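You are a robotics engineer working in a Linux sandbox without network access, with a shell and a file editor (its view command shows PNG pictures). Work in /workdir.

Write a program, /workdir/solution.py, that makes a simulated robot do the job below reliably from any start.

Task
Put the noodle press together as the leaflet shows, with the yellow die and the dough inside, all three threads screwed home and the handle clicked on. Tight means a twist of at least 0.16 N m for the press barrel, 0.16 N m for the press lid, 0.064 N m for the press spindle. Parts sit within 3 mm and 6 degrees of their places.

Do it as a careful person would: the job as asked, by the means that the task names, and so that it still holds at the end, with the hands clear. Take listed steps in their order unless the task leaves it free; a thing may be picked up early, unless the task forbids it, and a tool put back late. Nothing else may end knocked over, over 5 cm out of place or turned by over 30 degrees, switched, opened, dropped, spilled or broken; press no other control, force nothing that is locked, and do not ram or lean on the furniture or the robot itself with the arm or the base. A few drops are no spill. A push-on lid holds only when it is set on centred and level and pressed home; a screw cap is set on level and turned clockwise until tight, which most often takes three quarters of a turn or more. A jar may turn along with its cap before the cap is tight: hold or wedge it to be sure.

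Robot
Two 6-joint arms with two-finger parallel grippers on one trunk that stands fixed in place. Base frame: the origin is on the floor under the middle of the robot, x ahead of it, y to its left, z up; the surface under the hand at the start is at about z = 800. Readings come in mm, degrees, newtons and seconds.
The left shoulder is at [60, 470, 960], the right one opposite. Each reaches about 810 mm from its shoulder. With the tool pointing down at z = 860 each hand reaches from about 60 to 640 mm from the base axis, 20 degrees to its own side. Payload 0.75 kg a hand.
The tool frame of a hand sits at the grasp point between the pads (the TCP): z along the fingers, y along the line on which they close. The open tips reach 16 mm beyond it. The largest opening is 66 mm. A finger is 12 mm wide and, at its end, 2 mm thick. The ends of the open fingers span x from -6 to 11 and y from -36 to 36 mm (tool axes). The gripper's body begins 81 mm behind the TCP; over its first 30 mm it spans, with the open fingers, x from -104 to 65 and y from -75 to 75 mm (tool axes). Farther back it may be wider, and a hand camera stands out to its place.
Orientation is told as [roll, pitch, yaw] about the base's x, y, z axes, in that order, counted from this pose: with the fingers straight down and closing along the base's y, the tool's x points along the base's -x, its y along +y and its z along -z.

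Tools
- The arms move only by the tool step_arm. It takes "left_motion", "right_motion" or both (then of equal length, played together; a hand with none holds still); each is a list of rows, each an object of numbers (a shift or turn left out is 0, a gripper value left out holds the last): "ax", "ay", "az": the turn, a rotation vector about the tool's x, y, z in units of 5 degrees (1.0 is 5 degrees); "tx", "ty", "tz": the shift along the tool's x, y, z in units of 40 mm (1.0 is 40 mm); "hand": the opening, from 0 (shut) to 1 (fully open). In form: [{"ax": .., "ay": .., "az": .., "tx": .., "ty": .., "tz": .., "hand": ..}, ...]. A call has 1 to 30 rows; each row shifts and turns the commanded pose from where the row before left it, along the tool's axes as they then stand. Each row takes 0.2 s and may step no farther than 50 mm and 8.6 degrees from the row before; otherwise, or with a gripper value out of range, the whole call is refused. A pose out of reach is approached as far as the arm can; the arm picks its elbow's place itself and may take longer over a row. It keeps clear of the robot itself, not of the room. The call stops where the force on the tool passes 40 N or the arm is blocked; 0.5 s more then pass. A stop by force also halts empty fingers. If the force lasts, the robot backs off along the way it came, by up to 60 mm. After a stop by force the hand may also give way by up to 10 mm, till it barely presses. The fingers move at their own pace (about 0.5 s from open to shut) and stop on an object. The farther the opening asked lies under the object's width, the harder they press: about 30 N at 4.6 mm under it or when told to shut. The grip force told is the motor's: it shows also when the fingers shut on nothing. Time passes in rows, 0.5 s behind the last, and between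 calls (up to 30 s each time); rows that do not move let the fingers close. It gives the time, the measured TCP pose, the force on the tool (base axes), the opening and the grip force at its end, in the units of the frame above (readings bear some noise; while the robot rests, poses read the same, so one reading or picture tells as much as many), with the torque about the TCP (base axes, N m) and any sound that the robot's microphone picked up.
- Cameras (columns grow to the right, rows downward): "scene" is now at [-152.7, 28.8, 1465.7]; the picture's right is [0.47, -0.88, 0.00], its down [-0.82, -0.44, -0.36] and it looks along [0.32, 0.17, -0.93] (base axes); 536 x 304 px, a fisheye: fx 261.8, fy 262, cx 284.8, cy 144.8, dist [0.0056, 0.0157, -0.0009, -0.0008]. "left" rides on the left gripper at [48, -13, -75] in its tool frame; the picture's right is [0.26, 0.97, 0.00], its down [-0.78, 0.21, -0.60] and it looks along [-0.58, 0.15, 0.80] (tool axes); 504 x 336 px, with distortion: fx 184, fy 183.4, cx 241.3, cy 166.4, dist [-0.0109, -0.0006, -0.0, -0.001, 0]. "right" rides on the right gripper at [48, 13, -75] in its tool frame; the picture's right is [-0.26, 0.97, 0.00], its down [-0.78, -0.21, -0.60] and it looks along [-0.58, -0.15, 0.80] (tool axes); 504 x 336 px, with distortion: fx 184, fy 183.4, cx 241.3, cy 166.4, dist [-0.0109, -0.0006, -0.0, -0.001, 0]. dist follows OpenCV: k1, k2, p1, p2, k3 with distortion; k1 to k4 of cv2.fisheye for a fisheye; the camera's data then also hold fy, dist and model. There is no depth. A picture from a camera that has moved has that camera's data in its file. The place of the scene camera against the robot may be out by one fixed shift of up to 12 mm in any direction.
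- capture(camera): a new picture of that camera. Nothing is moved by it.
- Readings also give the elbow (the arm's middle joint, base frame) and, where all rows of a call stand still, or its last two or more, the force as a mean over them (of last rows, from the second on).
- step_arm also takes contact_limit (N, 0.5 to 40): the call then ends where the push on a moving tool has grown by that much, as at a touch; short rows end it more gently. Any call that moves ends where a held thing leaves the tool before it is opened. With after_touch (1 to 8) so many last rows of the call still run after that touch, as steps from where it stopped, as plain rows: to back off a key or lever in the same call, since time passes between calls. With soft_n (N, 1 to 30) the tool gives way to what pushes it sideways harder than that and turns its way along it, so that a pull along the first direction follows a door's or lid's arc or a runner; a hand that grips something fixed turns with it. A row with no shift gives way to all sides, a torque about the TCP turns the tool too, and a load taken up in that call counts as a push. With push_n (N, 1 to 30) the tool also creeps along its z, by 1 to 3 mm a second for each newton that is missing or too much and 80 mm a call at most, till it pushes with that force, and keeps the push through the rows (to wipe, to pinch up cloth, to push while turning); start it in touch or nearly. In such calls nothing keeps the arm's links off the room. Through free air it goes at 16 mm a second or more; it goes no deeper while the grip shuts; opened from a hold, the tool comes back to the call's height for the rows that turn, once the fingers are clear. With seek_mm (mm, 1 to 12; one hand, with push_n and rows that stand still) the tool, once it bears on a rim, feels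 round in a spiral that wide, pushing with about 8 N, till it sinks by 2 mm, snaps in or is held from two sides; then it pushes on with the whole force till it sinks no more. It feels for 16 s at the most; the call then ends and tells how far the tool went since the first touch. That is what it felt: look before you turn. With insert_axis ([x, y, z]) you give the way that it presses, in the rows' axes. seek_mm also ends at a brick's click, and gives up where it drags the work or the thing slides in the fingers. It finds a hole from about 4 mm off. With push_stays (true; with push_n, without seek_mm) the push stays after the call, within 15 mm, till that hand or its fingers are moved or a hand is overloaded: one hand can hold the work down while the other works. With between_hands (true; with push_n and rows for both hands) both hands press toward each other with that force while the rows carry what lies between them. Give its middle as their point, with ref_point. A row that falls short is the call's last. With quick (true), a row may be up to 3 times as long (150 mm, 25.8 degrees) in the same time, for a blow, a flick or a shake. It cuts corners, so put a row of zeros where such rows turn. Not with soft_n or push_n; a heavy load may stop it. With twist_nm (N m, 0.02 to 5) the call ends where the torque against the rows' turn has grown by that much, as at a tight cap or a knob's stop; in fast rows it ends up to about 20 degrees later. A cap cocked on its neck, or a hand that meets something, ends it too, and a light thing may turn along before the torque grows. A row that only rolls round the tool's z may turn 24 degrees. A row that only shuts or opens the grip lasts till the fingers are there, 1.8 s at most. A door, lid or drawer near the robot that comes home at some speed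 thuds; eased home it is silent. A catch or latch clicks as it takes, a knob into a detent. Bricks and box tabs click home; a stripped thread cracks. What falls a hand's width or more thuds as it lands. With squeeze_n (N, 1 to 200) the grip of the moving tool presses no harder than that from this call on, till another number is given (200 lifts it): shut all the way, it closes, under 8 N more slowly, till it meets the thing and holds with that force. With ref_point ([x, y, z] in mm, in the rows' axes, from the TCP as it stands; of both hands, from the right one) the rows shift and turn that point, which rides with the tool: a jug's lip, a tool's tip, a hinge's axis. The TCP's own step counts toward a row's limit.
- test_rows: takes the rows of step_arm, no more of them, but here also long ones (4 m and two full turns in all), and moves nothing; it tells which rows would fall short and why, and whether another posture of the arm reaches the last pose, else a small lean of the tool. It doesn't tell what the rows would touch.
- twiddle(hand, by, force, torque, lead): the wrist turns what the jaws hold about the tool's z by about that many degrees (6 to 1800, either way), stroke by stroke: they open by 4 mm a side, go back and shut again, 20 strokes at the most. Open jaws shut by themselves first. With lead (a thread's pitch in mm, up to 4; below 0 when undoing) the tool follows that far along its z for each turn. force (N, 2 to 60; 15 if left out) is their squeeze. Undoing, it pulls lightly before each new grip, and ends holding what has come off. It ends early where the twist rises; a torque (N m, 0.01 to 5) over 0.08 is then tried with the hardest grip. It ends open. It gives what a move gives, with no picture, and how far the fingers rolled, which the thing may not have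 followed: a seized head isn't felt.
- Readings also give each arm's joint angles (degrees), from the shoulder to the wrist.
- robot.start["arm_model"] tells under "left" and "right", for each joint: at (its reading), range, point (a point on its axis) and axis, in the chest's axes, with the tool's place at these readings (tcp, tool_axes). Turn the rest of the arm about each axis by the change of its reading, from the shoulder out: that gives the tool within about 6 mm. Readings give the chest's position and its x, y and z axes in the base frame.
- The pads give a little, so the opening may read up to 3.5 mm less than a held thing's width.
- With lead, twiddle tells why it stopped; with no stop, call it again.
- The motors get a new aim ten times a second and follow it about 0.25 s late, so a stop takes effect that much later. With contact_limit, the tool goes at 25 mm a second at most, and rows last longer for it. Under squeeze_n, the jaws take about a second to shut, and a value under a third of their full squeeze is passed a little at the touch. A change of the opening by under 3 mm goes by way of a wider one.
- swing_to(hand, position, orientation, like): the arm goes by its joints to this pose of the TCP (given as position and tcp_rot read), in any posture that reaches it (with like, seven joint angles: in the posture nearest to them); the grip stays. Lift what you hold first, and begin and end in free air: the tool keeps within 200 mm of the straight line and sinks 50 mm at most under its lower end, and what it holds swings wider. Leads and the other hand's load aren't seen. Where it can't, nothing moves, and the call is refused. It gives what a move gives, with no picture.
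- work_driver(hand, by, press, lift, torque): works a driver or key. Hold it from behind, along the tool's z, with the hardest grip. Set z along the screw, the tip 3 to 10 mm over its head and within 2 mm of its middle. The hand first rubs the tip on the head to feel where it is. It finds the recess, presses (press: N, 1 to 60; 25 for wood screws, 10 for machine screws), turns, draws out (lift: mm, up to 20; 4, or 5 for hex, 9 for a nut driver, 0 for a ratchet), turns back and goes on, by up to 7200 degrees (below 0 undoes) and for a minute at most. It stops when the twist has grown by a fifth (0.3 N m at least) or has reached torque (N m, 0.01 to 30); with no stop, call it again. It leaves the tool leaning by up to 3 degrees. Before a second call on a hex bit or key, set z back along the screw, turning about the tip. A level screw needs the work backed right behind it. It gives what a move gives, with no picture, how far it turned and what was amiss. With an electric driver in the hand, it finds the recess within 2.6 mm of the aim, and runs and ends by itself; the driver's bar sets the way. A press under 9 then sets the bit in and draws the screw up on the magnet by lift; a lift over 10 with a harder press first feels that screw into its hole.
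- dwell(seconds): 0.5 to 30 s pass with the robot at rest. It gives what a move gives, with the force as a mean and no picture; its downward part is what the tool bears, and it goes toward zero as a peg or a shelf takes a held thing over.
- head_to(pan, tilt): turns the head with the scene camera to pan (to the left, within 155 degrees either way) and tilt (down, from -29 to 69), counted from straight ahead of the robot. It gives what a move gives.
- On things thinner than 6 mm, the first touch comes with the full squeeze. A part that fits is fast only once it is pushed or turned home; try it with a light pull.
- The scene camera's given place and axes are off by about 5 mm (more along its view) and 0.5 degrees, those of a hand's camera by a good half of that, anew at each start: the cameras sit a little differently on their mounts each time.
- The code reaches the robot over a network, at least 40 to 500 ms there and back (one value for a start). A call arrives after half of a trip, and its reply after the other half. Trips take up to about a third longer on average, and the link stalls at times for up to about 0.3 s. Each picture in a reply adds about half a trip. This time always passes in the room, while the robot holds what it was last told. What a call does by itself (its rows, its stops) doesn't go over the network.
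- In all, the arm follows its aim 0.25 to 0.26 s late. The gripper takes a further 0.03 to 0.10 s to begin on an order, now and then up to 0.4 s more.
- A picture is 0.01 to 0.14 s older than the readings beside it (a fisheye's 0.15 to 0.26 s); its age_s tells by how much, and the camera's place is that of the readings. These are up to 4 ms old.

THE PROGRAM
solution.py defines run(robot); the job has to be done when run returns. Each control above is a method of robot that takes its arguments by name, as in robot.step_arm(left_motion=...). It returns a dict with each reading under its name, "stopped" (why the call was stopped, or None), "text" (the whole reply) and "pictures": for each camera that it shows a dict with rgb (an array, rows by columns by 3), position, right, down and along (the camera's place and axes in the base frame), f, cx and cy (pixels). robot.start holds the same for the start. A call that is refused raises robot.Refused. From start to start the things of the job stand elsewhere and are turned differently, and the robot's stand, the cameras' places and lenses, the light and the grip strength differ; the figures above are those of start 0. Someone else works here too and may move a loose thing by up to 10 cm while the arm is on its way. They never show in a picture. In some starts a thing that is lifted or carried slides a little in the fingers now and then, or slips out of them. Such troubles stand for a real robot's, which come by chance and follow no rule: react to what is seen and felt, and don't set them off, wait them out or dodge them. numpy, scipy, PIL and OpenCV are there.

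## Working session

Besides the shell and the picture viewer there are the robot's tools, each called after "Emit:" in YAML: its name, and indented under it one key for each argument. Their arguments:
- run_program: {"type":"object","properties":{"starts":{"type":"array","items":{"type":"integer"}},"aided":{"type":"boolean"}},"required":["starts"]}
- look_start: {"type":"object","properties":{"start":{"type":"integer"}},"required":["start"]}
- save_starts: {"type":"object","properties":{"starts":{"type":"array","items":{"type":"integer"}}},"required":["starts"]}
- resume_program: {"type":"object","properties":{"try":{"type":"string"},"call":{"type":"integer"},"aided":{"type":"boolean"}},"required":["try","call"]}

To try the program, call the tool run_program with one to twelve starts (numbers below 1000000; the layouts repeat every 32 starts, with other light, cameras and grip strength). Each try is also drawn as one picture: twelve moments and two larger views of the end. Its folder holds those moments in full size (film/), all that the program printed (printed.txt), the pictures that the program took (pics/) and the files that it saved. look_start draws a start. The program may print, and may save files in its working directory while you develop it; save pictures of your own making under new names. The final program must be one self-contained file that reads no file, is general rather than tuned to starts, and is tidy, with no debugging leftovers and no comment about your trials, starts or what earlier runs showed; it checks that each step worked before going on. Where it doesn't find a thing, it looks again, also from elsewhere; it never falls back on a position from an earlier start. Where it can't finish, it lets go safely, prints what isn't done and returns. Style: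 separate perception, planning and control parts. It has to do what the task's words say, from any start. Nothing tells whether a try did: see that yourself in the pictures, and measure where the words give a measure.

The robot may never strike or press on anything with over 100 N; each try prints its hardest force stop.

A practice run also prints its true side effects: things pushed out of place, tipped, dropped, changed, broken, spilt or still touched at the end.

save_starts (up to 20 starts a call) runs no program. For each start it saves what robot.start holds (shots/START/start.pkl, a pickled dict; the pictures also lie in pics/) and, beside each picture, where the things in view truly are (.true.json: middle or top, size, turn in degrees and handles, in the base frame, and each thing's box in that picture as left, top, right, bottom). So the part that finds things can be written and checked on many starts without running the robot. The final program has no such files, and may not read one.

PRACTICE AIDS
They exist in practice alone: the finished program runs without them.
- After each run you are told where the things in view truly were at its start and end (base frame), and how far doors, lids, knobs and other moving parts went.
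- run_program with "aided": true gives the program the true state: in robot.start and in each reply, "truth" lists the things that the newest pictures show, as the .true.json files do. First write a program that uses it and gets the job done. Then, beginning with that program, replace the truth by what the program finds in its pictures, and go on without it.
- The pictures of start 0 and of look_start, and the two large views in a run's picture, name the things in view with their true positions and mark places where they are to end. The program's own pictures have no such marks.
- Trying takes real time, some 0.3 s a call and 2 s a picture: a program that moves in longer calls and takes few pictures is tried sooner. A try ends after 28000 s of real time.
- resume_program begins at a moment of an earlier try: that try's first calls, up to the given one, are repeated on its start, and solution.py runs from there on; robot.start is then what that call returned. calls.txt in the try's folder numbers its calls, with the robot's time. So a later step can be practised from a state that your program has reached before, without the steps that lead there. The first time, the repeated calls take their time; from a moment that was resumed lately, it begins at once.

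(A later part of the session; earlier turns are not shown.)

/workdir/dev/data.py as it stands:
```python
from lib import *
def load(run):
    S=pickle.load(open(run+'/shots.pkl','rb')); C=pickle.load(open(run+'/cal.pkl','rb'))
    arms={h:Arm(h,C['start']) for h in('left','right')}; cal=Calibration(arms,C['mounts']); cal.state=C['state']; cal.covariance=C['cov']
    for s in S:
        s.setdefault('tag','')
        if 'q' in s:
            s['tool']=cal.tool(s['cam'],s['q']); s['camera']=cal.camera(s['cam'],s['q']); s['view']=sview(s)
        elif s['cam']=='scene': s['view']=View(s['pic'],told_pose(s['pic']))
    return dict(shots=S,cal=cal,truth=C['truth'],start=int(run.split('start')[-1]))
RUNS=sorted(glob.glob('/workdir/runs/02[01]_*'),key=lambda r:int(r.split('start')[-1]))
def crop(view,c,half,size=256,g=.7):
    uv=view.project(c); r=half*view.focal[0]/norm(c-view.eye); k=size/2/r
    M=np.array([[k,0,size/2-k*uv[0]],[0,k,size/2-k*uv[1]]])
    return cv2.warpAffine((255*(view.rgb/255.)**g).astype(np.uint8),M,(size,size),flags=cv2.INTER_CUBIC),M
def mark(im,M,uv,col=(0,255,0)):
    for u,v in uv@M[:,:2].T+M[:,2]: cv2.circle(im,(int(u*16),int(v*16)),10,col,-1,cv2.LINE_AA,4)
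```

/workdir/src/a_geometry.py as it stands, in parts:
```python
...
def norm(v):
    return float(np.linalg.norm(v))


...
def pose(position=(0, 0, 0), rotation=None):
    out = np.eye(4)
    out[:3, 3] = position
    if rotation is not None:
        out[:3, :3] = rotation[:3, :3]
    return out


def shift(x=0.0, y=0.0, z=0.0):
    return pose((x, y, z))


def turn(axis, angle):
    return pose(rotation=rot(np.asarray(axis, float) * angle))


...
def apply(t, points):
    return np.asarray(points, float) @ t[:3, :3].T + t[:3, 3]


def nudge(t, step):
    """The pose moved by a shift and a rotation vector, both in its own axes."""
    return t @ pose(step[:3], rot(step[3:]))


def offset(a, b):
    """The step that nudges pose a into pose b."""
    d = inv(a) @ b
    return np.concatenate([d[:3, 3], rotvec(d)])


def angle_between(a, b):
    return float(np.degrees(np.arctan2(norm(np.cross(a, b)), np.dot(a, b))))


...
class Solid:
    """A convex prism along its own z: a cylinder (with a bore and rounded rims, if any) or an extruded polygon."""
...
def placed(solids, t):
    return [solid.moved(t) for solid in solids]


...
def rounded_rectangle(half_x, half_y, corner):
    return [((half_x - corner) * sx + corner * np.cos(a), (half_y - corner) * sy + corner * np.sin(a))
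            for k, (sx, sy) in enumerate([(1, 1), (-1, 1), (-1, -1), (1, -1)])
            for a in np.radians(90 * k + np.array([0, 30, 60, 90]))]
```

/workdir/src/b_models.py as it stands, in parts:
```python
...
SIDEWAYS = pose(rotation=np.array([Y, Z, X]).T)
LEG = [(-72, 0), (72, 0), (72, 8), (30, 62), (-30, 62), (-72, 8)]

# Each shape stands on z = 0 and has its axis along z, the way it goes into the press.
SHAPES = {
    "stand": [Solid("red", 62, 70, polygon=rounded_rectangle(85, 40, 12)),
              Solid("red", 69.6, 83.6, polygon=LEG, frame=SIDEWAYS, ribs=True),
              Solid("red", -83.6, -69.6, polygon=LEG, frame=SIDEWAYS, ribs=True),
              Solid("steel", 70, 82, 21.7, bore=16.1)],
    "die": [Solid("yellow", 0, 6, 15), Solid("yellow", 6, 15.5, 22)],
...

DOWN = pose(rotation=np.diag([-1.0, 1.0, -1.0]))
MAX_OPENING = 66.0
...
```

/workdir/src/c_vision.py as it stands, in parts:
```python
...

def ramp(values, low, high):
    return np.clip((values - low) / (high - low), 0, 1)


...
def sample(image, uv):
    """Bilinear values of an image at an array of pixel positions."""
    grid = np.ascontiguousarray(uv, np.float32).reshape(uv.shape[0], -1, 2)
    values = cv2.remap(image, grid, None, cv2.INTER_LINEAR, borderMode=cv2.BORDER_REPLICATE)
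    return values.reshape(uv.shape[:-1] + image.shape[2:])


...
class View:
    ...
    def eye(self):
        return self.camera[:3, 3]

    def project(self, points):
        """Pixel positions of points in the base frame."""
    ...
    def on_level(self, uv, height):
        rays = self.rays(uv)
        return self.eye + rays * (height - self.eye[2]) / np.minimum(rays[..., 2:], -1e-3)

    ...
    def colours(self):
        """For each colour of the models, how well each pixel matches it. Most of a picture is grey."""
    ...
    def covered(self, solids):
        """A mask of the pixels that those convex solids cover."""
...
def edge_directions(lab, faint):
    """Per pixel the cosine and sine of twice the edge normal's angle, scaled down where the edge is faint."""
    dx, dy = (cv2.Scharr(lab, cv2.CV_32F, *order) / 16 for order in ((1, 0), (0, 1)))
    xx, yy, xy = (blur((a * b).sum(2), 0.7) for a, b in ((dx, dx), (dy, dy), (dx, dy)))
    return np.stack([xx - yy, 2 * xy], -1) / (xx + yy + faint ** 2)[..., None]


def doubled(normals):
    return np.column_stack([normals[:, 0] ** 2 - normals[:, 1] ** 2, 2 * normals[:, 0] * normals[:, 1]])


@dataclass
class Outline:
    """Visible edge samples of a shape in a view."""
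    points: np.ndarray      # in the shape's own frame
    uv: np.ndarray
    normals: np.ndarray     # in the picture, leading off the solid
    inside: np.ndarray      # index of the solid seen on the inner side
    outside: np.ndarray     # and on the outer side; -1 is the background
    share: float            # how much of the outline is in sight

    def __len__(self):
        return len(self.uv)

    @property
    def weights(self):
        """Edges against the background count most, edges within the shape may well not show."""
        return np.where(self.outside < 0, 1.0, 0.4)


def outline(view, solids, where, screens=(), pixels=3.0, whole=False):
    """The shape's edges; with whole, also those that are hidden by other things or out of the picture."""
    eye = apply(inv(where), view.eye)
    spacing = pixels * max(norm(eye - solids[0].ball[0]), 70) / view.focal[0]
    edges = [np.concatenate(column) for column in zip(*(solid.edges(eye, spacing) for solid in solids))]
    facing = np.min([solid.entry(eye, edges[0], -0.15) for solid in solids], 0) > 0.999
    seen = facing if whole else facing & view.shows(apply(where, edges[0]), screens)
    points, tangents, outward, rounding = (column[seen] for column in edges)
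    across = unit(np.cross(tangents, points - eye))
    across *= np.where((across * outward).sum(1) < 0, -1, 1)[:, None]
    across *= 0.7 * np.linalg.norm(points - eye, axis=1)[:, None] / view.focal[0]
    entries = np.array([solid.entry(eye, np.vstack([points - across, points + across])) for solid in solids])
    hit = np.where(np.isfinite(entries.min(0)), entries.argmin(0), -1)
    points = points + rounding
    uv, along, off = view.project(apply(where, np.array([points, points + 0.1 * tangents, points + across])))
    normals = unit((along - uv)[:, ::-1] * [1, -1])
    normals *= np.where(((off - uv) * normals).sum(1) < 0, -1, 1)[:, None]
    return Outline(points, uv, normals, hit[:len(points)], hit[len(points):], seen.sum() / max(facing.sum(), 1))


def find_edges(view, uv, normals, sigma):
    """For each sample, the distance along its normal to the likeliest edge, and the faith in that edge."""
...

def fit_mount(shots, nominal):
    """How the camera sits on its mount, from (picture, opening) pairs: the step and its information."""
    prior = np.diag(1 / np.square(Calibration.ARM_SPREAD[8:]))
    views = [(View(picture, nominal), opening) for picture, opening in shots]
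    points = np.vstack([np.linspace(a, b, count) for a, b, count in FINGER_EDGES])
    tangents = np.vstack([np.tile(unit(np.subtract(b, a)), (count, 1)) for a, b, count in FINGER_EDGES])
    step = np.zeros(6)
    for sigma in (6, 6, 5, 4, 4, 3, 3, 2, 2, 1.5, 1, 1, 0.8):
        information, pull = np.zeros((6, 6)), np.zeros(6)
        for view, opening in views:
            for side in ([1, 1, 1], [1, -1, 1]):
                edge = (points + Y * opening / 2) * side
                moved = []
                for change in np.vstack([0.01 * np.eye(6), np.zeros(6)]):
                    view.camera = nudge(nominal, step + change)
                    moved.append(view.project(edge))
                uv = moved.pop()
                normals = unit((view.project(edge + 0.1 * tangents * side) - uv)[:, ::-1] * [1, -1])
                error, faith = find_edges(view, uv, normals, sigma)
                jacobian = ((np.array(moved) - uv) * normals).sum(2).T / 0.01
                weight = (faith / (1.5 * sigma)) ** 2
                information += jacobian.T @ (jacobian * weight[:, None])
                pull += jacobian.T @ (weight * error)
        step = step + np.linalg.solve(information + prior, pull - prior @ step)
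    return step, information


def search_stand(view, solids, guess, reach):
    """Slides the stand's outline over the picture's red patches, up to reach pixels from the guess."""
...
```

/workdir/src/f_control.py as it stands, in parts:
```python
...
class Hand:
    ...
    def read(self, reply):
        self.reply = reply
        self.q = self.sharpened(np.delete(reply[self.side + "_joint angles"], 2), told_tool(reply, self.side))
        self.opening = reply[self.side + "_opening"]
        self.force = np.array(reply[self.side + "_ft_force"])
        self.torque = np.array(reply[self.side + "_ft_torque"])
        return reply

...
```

```bash
cd /workdir; python3 - <<'E'
p='src/b_models.py'; s=open(p).read()
old=s[s.index("# Each shape stands on z = 0"):s.index("DOWN = pose(")]
new='''STAND = [Solid("red", 62, 70, polygon=rounded_rectangle(85, 40, 12)),
         Solid("red", 69.6, 83.6, polygon=LEG, frame=SIDEWAYS, ribs=True),
         Solid("red", -83.6, -69.6, polygon=LEG, frame=SIDEWAYS, ribs=True),
         Solid("steel", 70, 82, 21.7, bore=16.1)]


@dataclass(frozen=True, eq=False)
class Part:
    """A part of the press. It stands on z = 0 and has its axis along z, the way it goes in."""
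    name: str
    solids: list
    tilts: tuple            # at which it may come to rest, the usual ones first
    round: bool = True      # about its axis

    @property
    def height(self):
        return self.solids[-1 if self.round else 0].z1

    @cached_property
    def skin(self):
        return np.vstack([solid.skin(7) for solid in self.solids])

    def middle(self, where):
        return apply(where, Z * self.height / 2)

    def lowest(self, where):
        return apply(where, self.skin)[:, 2].min()

    @cached_property
    def postures(self):
        """Poses in which it may rest on z = 0 with its middle over the origin, close enough to find it from."""
        radius = np.linalg.norm(self.skin - Z * self.height / 2, axis=1).max()
        found = []
        for angle in self.tilts:
            count = np.pi * radius / 4.5 * (np.sin(np.radians(angle)) if self.round else 0.5 if angle % 180 == 0 else 1)
            for bearing in np.linspace(0, 360 if angle % 180 else 180, max(1, round(count)), endpoint=False):
                where = turn(Z, bearing) @ turn(X, angle) @ shift(z=-self.height / 2)
                found.append(shift(z=-self.lowest(where)) @ where)
        return found


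DIE = Part("die", [Solid("yellow", 0, 6.5, 15), Solid("yellow", 6.5, 16, 22, fillet=0.4)], (0, 24, 90, 156, 180))
BARREL = Part("barrel", [Solid("steel", 0, 88.5, 25.6, bore=22.7), Solid("steel", 88.5, 100, 25.6, bore=22.7)],
              (0, 12, 90, 180))
DOUGH = Part("dough", [Solid("beige", 0, 49.5, 20.5, fillet=3)], (0, 22, 48, 70, 90))
PISTON = Part("piston", [Solid("black", 0, 11, 22, fillet=0.5), Solid("black", 11, 23, 11, fillet=0.5)],
              (0, 21, 90, 138, 180))
LID = Part("lid", [Solid("red", 0, 17.5, 29.6), Solid("red", 17.5, 31.5, 13, bore=6.3)], (0, 15, 90, 140, 180))
SPINDLE = Part("spindle", [Solid("steel", 0, 62, 5.7), Solid("steel", 62, 78, 13), Solid("steel", 78, 92, 4.7)], (0, 84))
HANDLE = Part("handle", [Solid("black", 0, 32, 12, fillet=0.5),
                         Solid("brown", -56.5, 56.5, 8, frame=shift(z=23.5) @ SIDEWAYS, fillet=3.5)],
              (0, 90, 180), round=False)
PARTS = (DIE, BARREL, DOUGH, PISTON, LID, SPINDLE, HANDLE)

'''
s=s.replace(old,new); open(p,'w').write(s)

p='src/c_vision.py'; s=open(p).read()
old=s[s.index("@dataclass\nclass Fit:"):s.index("def fit_mount")]
new='''@dataclass
class Fit:
    pose: np.ndarray
    score: float = 0.0      # how well the edges and the colours agree with the pictures, up to 1
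    share: float = 0.0      # how much of the shape is in sight
    information: np.ndarray = field(default_factory=lambda: np.zeros((6, 6)))


def agreement(view, solids, line):
    """How well a picture shows an outline: edges that run its way, with the right colours inside."""
    across = np.array([(sample(view.grain, line.uv + line.normals * step) * doubled(line.normals)).sum(1)
                       for step in (-0.6, 0, 0.6)]).max(0)
    colour = np.zeros(len(line))
    for index, solid in enumerate(solids):
        colour += (line.inside == index) * sample(view.colours[solid.colour], line.uv - 2.2 * line.normals)
    return max(np.average(across, weights=line.weights), 0) * np.sqrt(colour.sum() / max((line.inside >= 0).sum(), 1))


def refine(views, solids, guess, spread=(30, 30, 30, 8, 8, 8), sigmas=(4, 3, 2, 1.5, 1, 1, 0.8), screens=(), slack=0.0):
    """Moves a shape till its edges lie on those in the views.

    spread tells how far the guess may be off, slack how far the other cameras may be off against the last.
    """
    prior = np.diag(1 / np.square(np.concatenate([spread, np.full(3 * len(views) - 3, max(slack, 1e-3))])))
    where, shifts = guess, np.zeros((len(views), 3))
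    information, lines = 0 * prior, []
    for sigma in sigmas:
        lines = [(k, view, outline(view, solids, where @ pose(shifts[k]), screens)) for k, view in enumerate(views)]
        lines = [(k, view, line) for k, view, line in lines if len(line) >= 8]
        if not lines:
            return Fit(guess)
        for _ in range(2):
            information, pull = 0 * prior, np.zeros(len(prior))
            for k, view, line in lines:
                moves = [0 * line.points + axis for axis in (X, Y, Z)] + [line.points @ skew for skew in SKEWS]
                moved = view.project(apply(where, line.points + shifts[k] + 0.01 * np.array(moves + [0 * line.points])))
                line.uv = moved[-1]
                error, faith = find_edges(view, line.uv, line.normals, sigma)
                jacobian = np.zeros((len(line), len(prior) + 3))
                jacobian[:, :6] = ((moved[:-1] - line.uv) * line.normals).sum(2).T / 0.01
                jacobian[:, 6 + 3 * k:9 + 3 * k] = jacobian[:, :3]
                jacobian = jacobian[:, :-3]
                weight = faith * np.where(line.inside == line.outside, 0.4, 1) / (1.5 * sigma) ** 2
                information += jacobian.T @ (jacobian * weight[:, None])
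                pull += jacobian.T @ (weight * error)
            back = np.concatenate([offset(where, guess), -shifts[:-1].ravel()])
            step = np.linalg.solve(information + prior, pull + prior @ back)
            where = nudge(where, step[:6])
            shifts[:-1] += step[6:].reshape(-1, 3)
    shares = [line.share for _, _, line in lines]
    score = np.average([agreement(view, solids, line) for _, view, line in lines], weights=shares)
    return Fit(where, score, max(shares), information[:6, :6])


def search(view, part, centres, reach, screens=()):
    """Tries the part's postures at all places within reach of the centres; gives fits, the best first."""
    distance = np.median([norm(centre - view.eye) for centre in centres])
    scale = min(1.0, distance / view.focal[0] / 2.4)
    clear = 1 - view.covered(view.screens + list(screens))

    def shrunk(image):
        small = cv2.resize(image, None, fx=scale, fy=scale, interpolation=cv2.INTER_AREA)
        return cv2.copyMakeBorder(small, *[BORDER] * 4, cv2.BORDER_CONSTANT, value=0)

    def small(uv):
        return np.round((uv + 0.5) * scale - 0.5 + BORDER).astype(int)

    lab = cv2.resize(view.lab, None, fx=scale, fy=scale, interpolation=cv2.INTER_AREA)
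    grain = cv2.copyMakeBorder(edge_directions(lab, 2.0), *[BORDER] * 4, cv2.BORDER_CONSTANT, value=0)
    angles = np.arange(12) * np.pi / 6
    maps = [grain @ np.float32([np.cos(angle), np.sin(angle)]) * shrunk(clear) for angle in angles]
    maps = np.array(maps + [shrunk(view.colours[solid.colour] * clear) for solid in part.solids])
    found = []
    for centre in centres:
        corners = small(view.project(centre + reach * np.array([X + Y, X - Y, Y - X, -X - Y]) + Z * part.height / 3))
        low, high = np.maximum(corners.min(0), BORDER), np.minimum(corners.max(0), np.array(maps.shape[:0:-1]) - BORDER)
        if (high - low).min() < 2 or maps[-1, low[1] - 6:high[1] + 6, low[0] - 6:high[0] + 6].max() < 0.4:
            continue
        windows = np.lib.stride_tricks.sliding_window_view(maps, tuple(high - low)[::-1], axis=(1, 2))
        limit = np.array(windows.shape[2:0:-1]) - 1
        for posture in part.postures:
            where = pose(centre) @ posture
            line = outline(view, part.solids, where, pixels=2 / scale, whole=True)
            middle = view.project(part.middle(where))
            on, inner = (np.clip(small(uv) - small(middle) + low, 0, limit)
                         for uv in (line.uv, line.uv - line.normals * 1.3 / scale))
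            bins = np.round(np.arctan2(line.normals[:, 1], line.normals[:, 0]) * 12 / np.pi).astype(int) % 12
            edges = np.tensordot(np.float32(line.weights / line.weights.sum()), windows[bins, on[:, 1], on[:, 0]], 1)
            votes = edges * windows[12 + line.inside[::2].clip(0), inner[::2, 1], inner[::2, 0]].mean(0)
            peak = np.array(np.unravel_index(votes.argmax(), votes.shape)[::-1]) + low
            place = view.on_level(middle + (peak - small(middle)) / scale, part.middle(where)[2])
            found.append(Fit(pose(place - part.middle(where)) @ where, votes.max()))
    return sorted(found, key=lambda fit: -fit.score)


def distinct(part, fits, count, per_place):
    """The first fits that differ from each other, with no more than per_place at one place."""
    kept = []
    for fit in fits:
        near = [other for other in kept if norm(part.middle(other.pose) - part.middle(fit.pose)) < 22]
        if len(near) < per_place and all(angle_between(other.pose[:3, 2], fit.pose[:3, 2]) > 14 for other in near):
            kept.append(fit)
            if len(kept) == count:
                break
    return kept


'''
s=s.replace(old,new)
s=s.replace("def ramp(values","BORDER = 70\nSKEWS = [np.radians(np.cross(axis, np.eye(3))) for axis in (X, Y, Z)]\n\n\ndef ramp(values",1)
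open(p,'w').write(s)
p='dev/lib.py'; s=open(p).read()
s=s.replace("NAMES={","SHAPES={p.name:p.solids for p in PARTS}; SHAPES['stand']=STAND; PART={p.name:p for p in PARTS}\nNAMES={",1); open(p,'w').write(s)
E
cd dev; cat > det0.py <<'E'
from data import *
cv2.setNumThreads(1)
for r in RUNS[int(sys.argv[1])::2]:
    d=load(r); v=[s for s in d['shots'] if s['tag']=='head'][0]['view']; T=d['truth']; t=T['stand']
    st=pose(np.array(t['centre'])-Z*41,rot(Z*t['yaw'])); f=refine([v],STAND,search_stand(v,STAND,st,10),spread=(15,15,15,.7,.7,3),sigmas=(2,1.5,1,.8))
    v.camera=pose(st[:3,3]-f.pose[:3,3])@v.camera; out=[]
    for P in PARTS:
        t0=time.process_time()
        C=[np.array([x,y,805.]) for x in(300,560) for y in(-330,-70,190,450)]
        F=search(v,P,C,135,placed(STAND,st)); t1=time.process_time()
        F=distinct(P,F,12,2); R=[refine([v],P.solids,x.pose,spread=(6,6,6,6,6,6),sigmas=(1.2,.9,.7)) for x in F]
        c=np.array(T[P.name]['centre']); ok=np.array([norm(P.middle(x.pose)-c)<22 for x in F])
        a=np.array([x.score for x in F]); b=np.array([x.score for x in R])
        g=lambda a:f"{a[ok].max() if ok.any() else 0:.2f}/{a[~ok].max() if (~ok).any() else 0:.2f}"+('!' if not ok[a.argmax()] else ' ')
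        out.append(f"{P.name[:3]} {g(a)}{g(b)}")
        if r==RUNS[0]: print(P.name,len(P.postures),t1-t0,time.process_time()-t1)
    print(d['start'],f'{f.score:.2f}',*out,flush=True)
E
export OMP_NUM_THREADS=1 OPENBLAS_NUM_THREADS=1; (python3 det0.py 0 & python3 det0.py 1; wait)
```

```text
die 32 0.536300732 0.027881951999999988
barrel 49 1.696855602 0.20714175499999987
dough 69 1.2617611969999998 0.10107660600000035
piston 37 0.7839276530000001 0.1757570639999999
lid 46 1.1880810759999996 0.150041023
spindle 33 0.9778273460000007 0.19916963100000018
handle 81 1.732875632999999 0.11429768400000029
0 0.80 die 0.88/0.11 0.89/0.15  bar 0.64/0.56 0.76/0.70  dou 0.36/0.44!0.59/0.55  pis 0.87/0.71 0.93/0.68  lid 0.88/0.44 0.90/0.49  spi 0.00/0.45!0.00/0.42! han 0.58/0.22 0.62/0.25 
1 0.75 die 0.90/0.16 0.89/0.19  bar 0.65/0.56 0.74/0.65  dou 0.71/0.50 0.80/0.59  pis 0.65/0.65!0.67/0.66  lid 0.88/0.37 0.84/0.44  spi 0.42/0.42 0.62/0.36  han 0.49/0.20 0.61/0.28 
2 0.78 die 0.75/0.80!0.89/0.86  bar 0.59/0.53 0.68/0.59  dou 0.63/0.50 0.68/0.53  pis 0.72/0.67 0.75/0.59  lid 0.85/0.48 0.85/0.50  spi 0.38/0.41!0.50/0.39  han 0.45/0.17 0.61/0.25 
3 0.78 die 0.90/0.08 0.89/0.11  bar 0.58/0.48 0.69/0.56  dou 0.70/0.48 0.77/0.39  pis 0.74/0.71 0.71/0.61  lid 0.89/0.44 0.89/0.39  spi 0.55/0.49 0.61/0.61  han 0.47/0.18 0.63/0.32 
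4 0.80 die 0.84/0.15 0.86/0.53  bar 0.42/0.53!0.54/0.61! dou 0.56/0.48 0.61/0.62! pis 0.63/0.64!0.77/0.85! lid 0.91/0.46 0.95/0.48  spi 0.45/0.44 0.70/0.40  han 0.41/0.21 0.48/0.29 
5 0.80 die 0.00/0.78!0.00/0.80! bar 0.00/0.59!0.00/0.67! dou 0.47/0.57!0.59/0.66! pis 0.59/0.58 0.80/0.69  lid 0.00/0.60!0.00/0.72! spi 0.00/0.41!0.00/0.46! han 0.00/0.52!0.00/0.69!
10 0.77 die 0.84/0.10 0.89/0.11  bar 0.82/0.66 0.86/0.69  dou 0.85/0.82 0.87/0.86  pis 0.86/0.70 0.83/0.78  lid 0.74/0.48 0.70/0.47  spi 0.40/0.44!0.42/0.45! han 0.48/0.21 0.61/0.29 
9 0.83 die 0.96/0.26 0.97/0.11  bar 0.67/0.56 0.69/0.58  dou 0.79/0.48 0.75/0.49  pis 0.73/0.66 0.93/0.62  lid 0.72/0.48 0.83/0.57  spi 0.37/0.45!0.50/0.48  han 0.52/0.19 0.48/0.28 
16 0.79 die 0.91/0.20 0.92/0.18  bar 0.61/0.54 0.72/0.60  dou 0.50/0.45 0.62/0.53  pis 0.81/0.72 0.94/0.64  lid 0.91/0.44 0.96/0.54  spi 0.50/0.40 0.65/0.37  han 0.34/0.25 0.51/0.37 
14 0.81 die 0.88/0.18 0.91/0.11  bar 0.75/0.66 0.82/0.68  dou 0.85/0.82 0.87/0.88! pis 0.00/0.59!0.00/0.69! lid 0.58/0.37 0.72/0.45  spi 0.45/0.46!0.50/0.52! han 0.48/0.21 0.50/0.26 
22 0.83 die 0.84/0.22 0.90/0.23  bar 0.47/0.54!0.60/0.58  dou 0.70/0.54 0.77/0.58  pis 0.45/0.65!0.51/0.56! lid 0.69/0.48 0.85/0.47  spi 0.00/0.45!0.00/0.44! han 0.44/0.22 0.63/0.46 
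21 0.84 die 0.84/0.10 0.86/0.73  bar 0.70/0.58 0.82/0.68  dou 0.84/0.40 0.84/0.51  pis 0.73/0.66 0.74/0.66  lid 0.71/0.54 0.80/0.63  spi 0.00/0.42!0.00/0.38! han 0.47/0.24 0.56/0.29 
28 0.73 die 0.86/0.23 0.90/0.17  bar 0.65/0.55 0.76/0.56  dou 0.59/0.47 0.65/0.53  pis 0.68/0.68 0.68/0.72! lid 0.86/0.48 0.79/0.43  spi 0.65/0.42 0.70/0.46  han 0.18/0.32!0.24/0.35!
26 0.84 die 0.89/0.11 0.89/0.07  bar 0.61/0.51 0.66/0.58  dou 0.84/0.50 0.93/0.44  pis 0.65/0.67!0.73/0.60  lid 0.88/0.47 0.87/0.41  spi 0.49/0.44 0.49/0.39  han 0.47/0.18 0.60/0.33 
30 0.74 die 0.96/0.19 0.96/0.23  bar 0.69/0.60 0.74/0.70  dou 0.58/0.56 0.62/0.58  pis 0.81/0.73 0.90/0.86  lid 0.19/0.90!0.29/0.92! spi 0.48/0.53!0.54/0.55! han 0.33/0.18 0.44/0.27 
29 0.78 die 0.73/0.18 0.82/0.19  bar 0.59/0.53 0.67/0.60  dou 0.58/0.43 0.67/0.63  pis 0.62/0.66!0.76/0.51  lid 0.83/0.42 0.79/0.52  spi 0.41/0.43!0.64/0.38  han 0.40/0.24 0.67/0.29 
```

```bash
cd /workdir; ls; ls src dev; wc -l src/*.py dev/*.py
```

```text
dev
pics
runs
shots
solution.py
src
start0
dev:
__pycache__
cal0.py
ck
col0.py
crop.py
data.py
det0.py
dl.py
fing.pkl
fing.py
fing2.py
fit0.py
fitshape.py
geo0.py
geo1.pkl
geo1.py
lg.sh
lib.py
m.png
m0.png
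m1.png
mont.py
show.py
t1.py
t2.py
t3.py
tab.py
tab.txt

src:
a_geometry.py
b_models.py
c_vision.py
e_planning.py
f_control.py
  271 src/a_geometry.py
  142 src/b_models.py
  414 src/c_vision.py
  123 src/e_planning.py
  149 src/f_control.py
   32 dev/cal0.py
   20 dev/col0.py
   16 dev/crop.py
   17 dev/data.py
   17 dev/det0.py
   87 dev/dl.py
   29 dev/fing.py
   38 dev/fing2.py
   75 dev/fit0.py
   40 dev/fitshape.py
   31 dev/geo0.py
   49 dev/geo1.py
  178 dev/lib.py
   18 dev/mont.py
   18 dev/show.py
   15 dev/t1.py
   11 dev/t2.py
   13 dev/t3.py
   14 dev/tab.py
 1817 total
```

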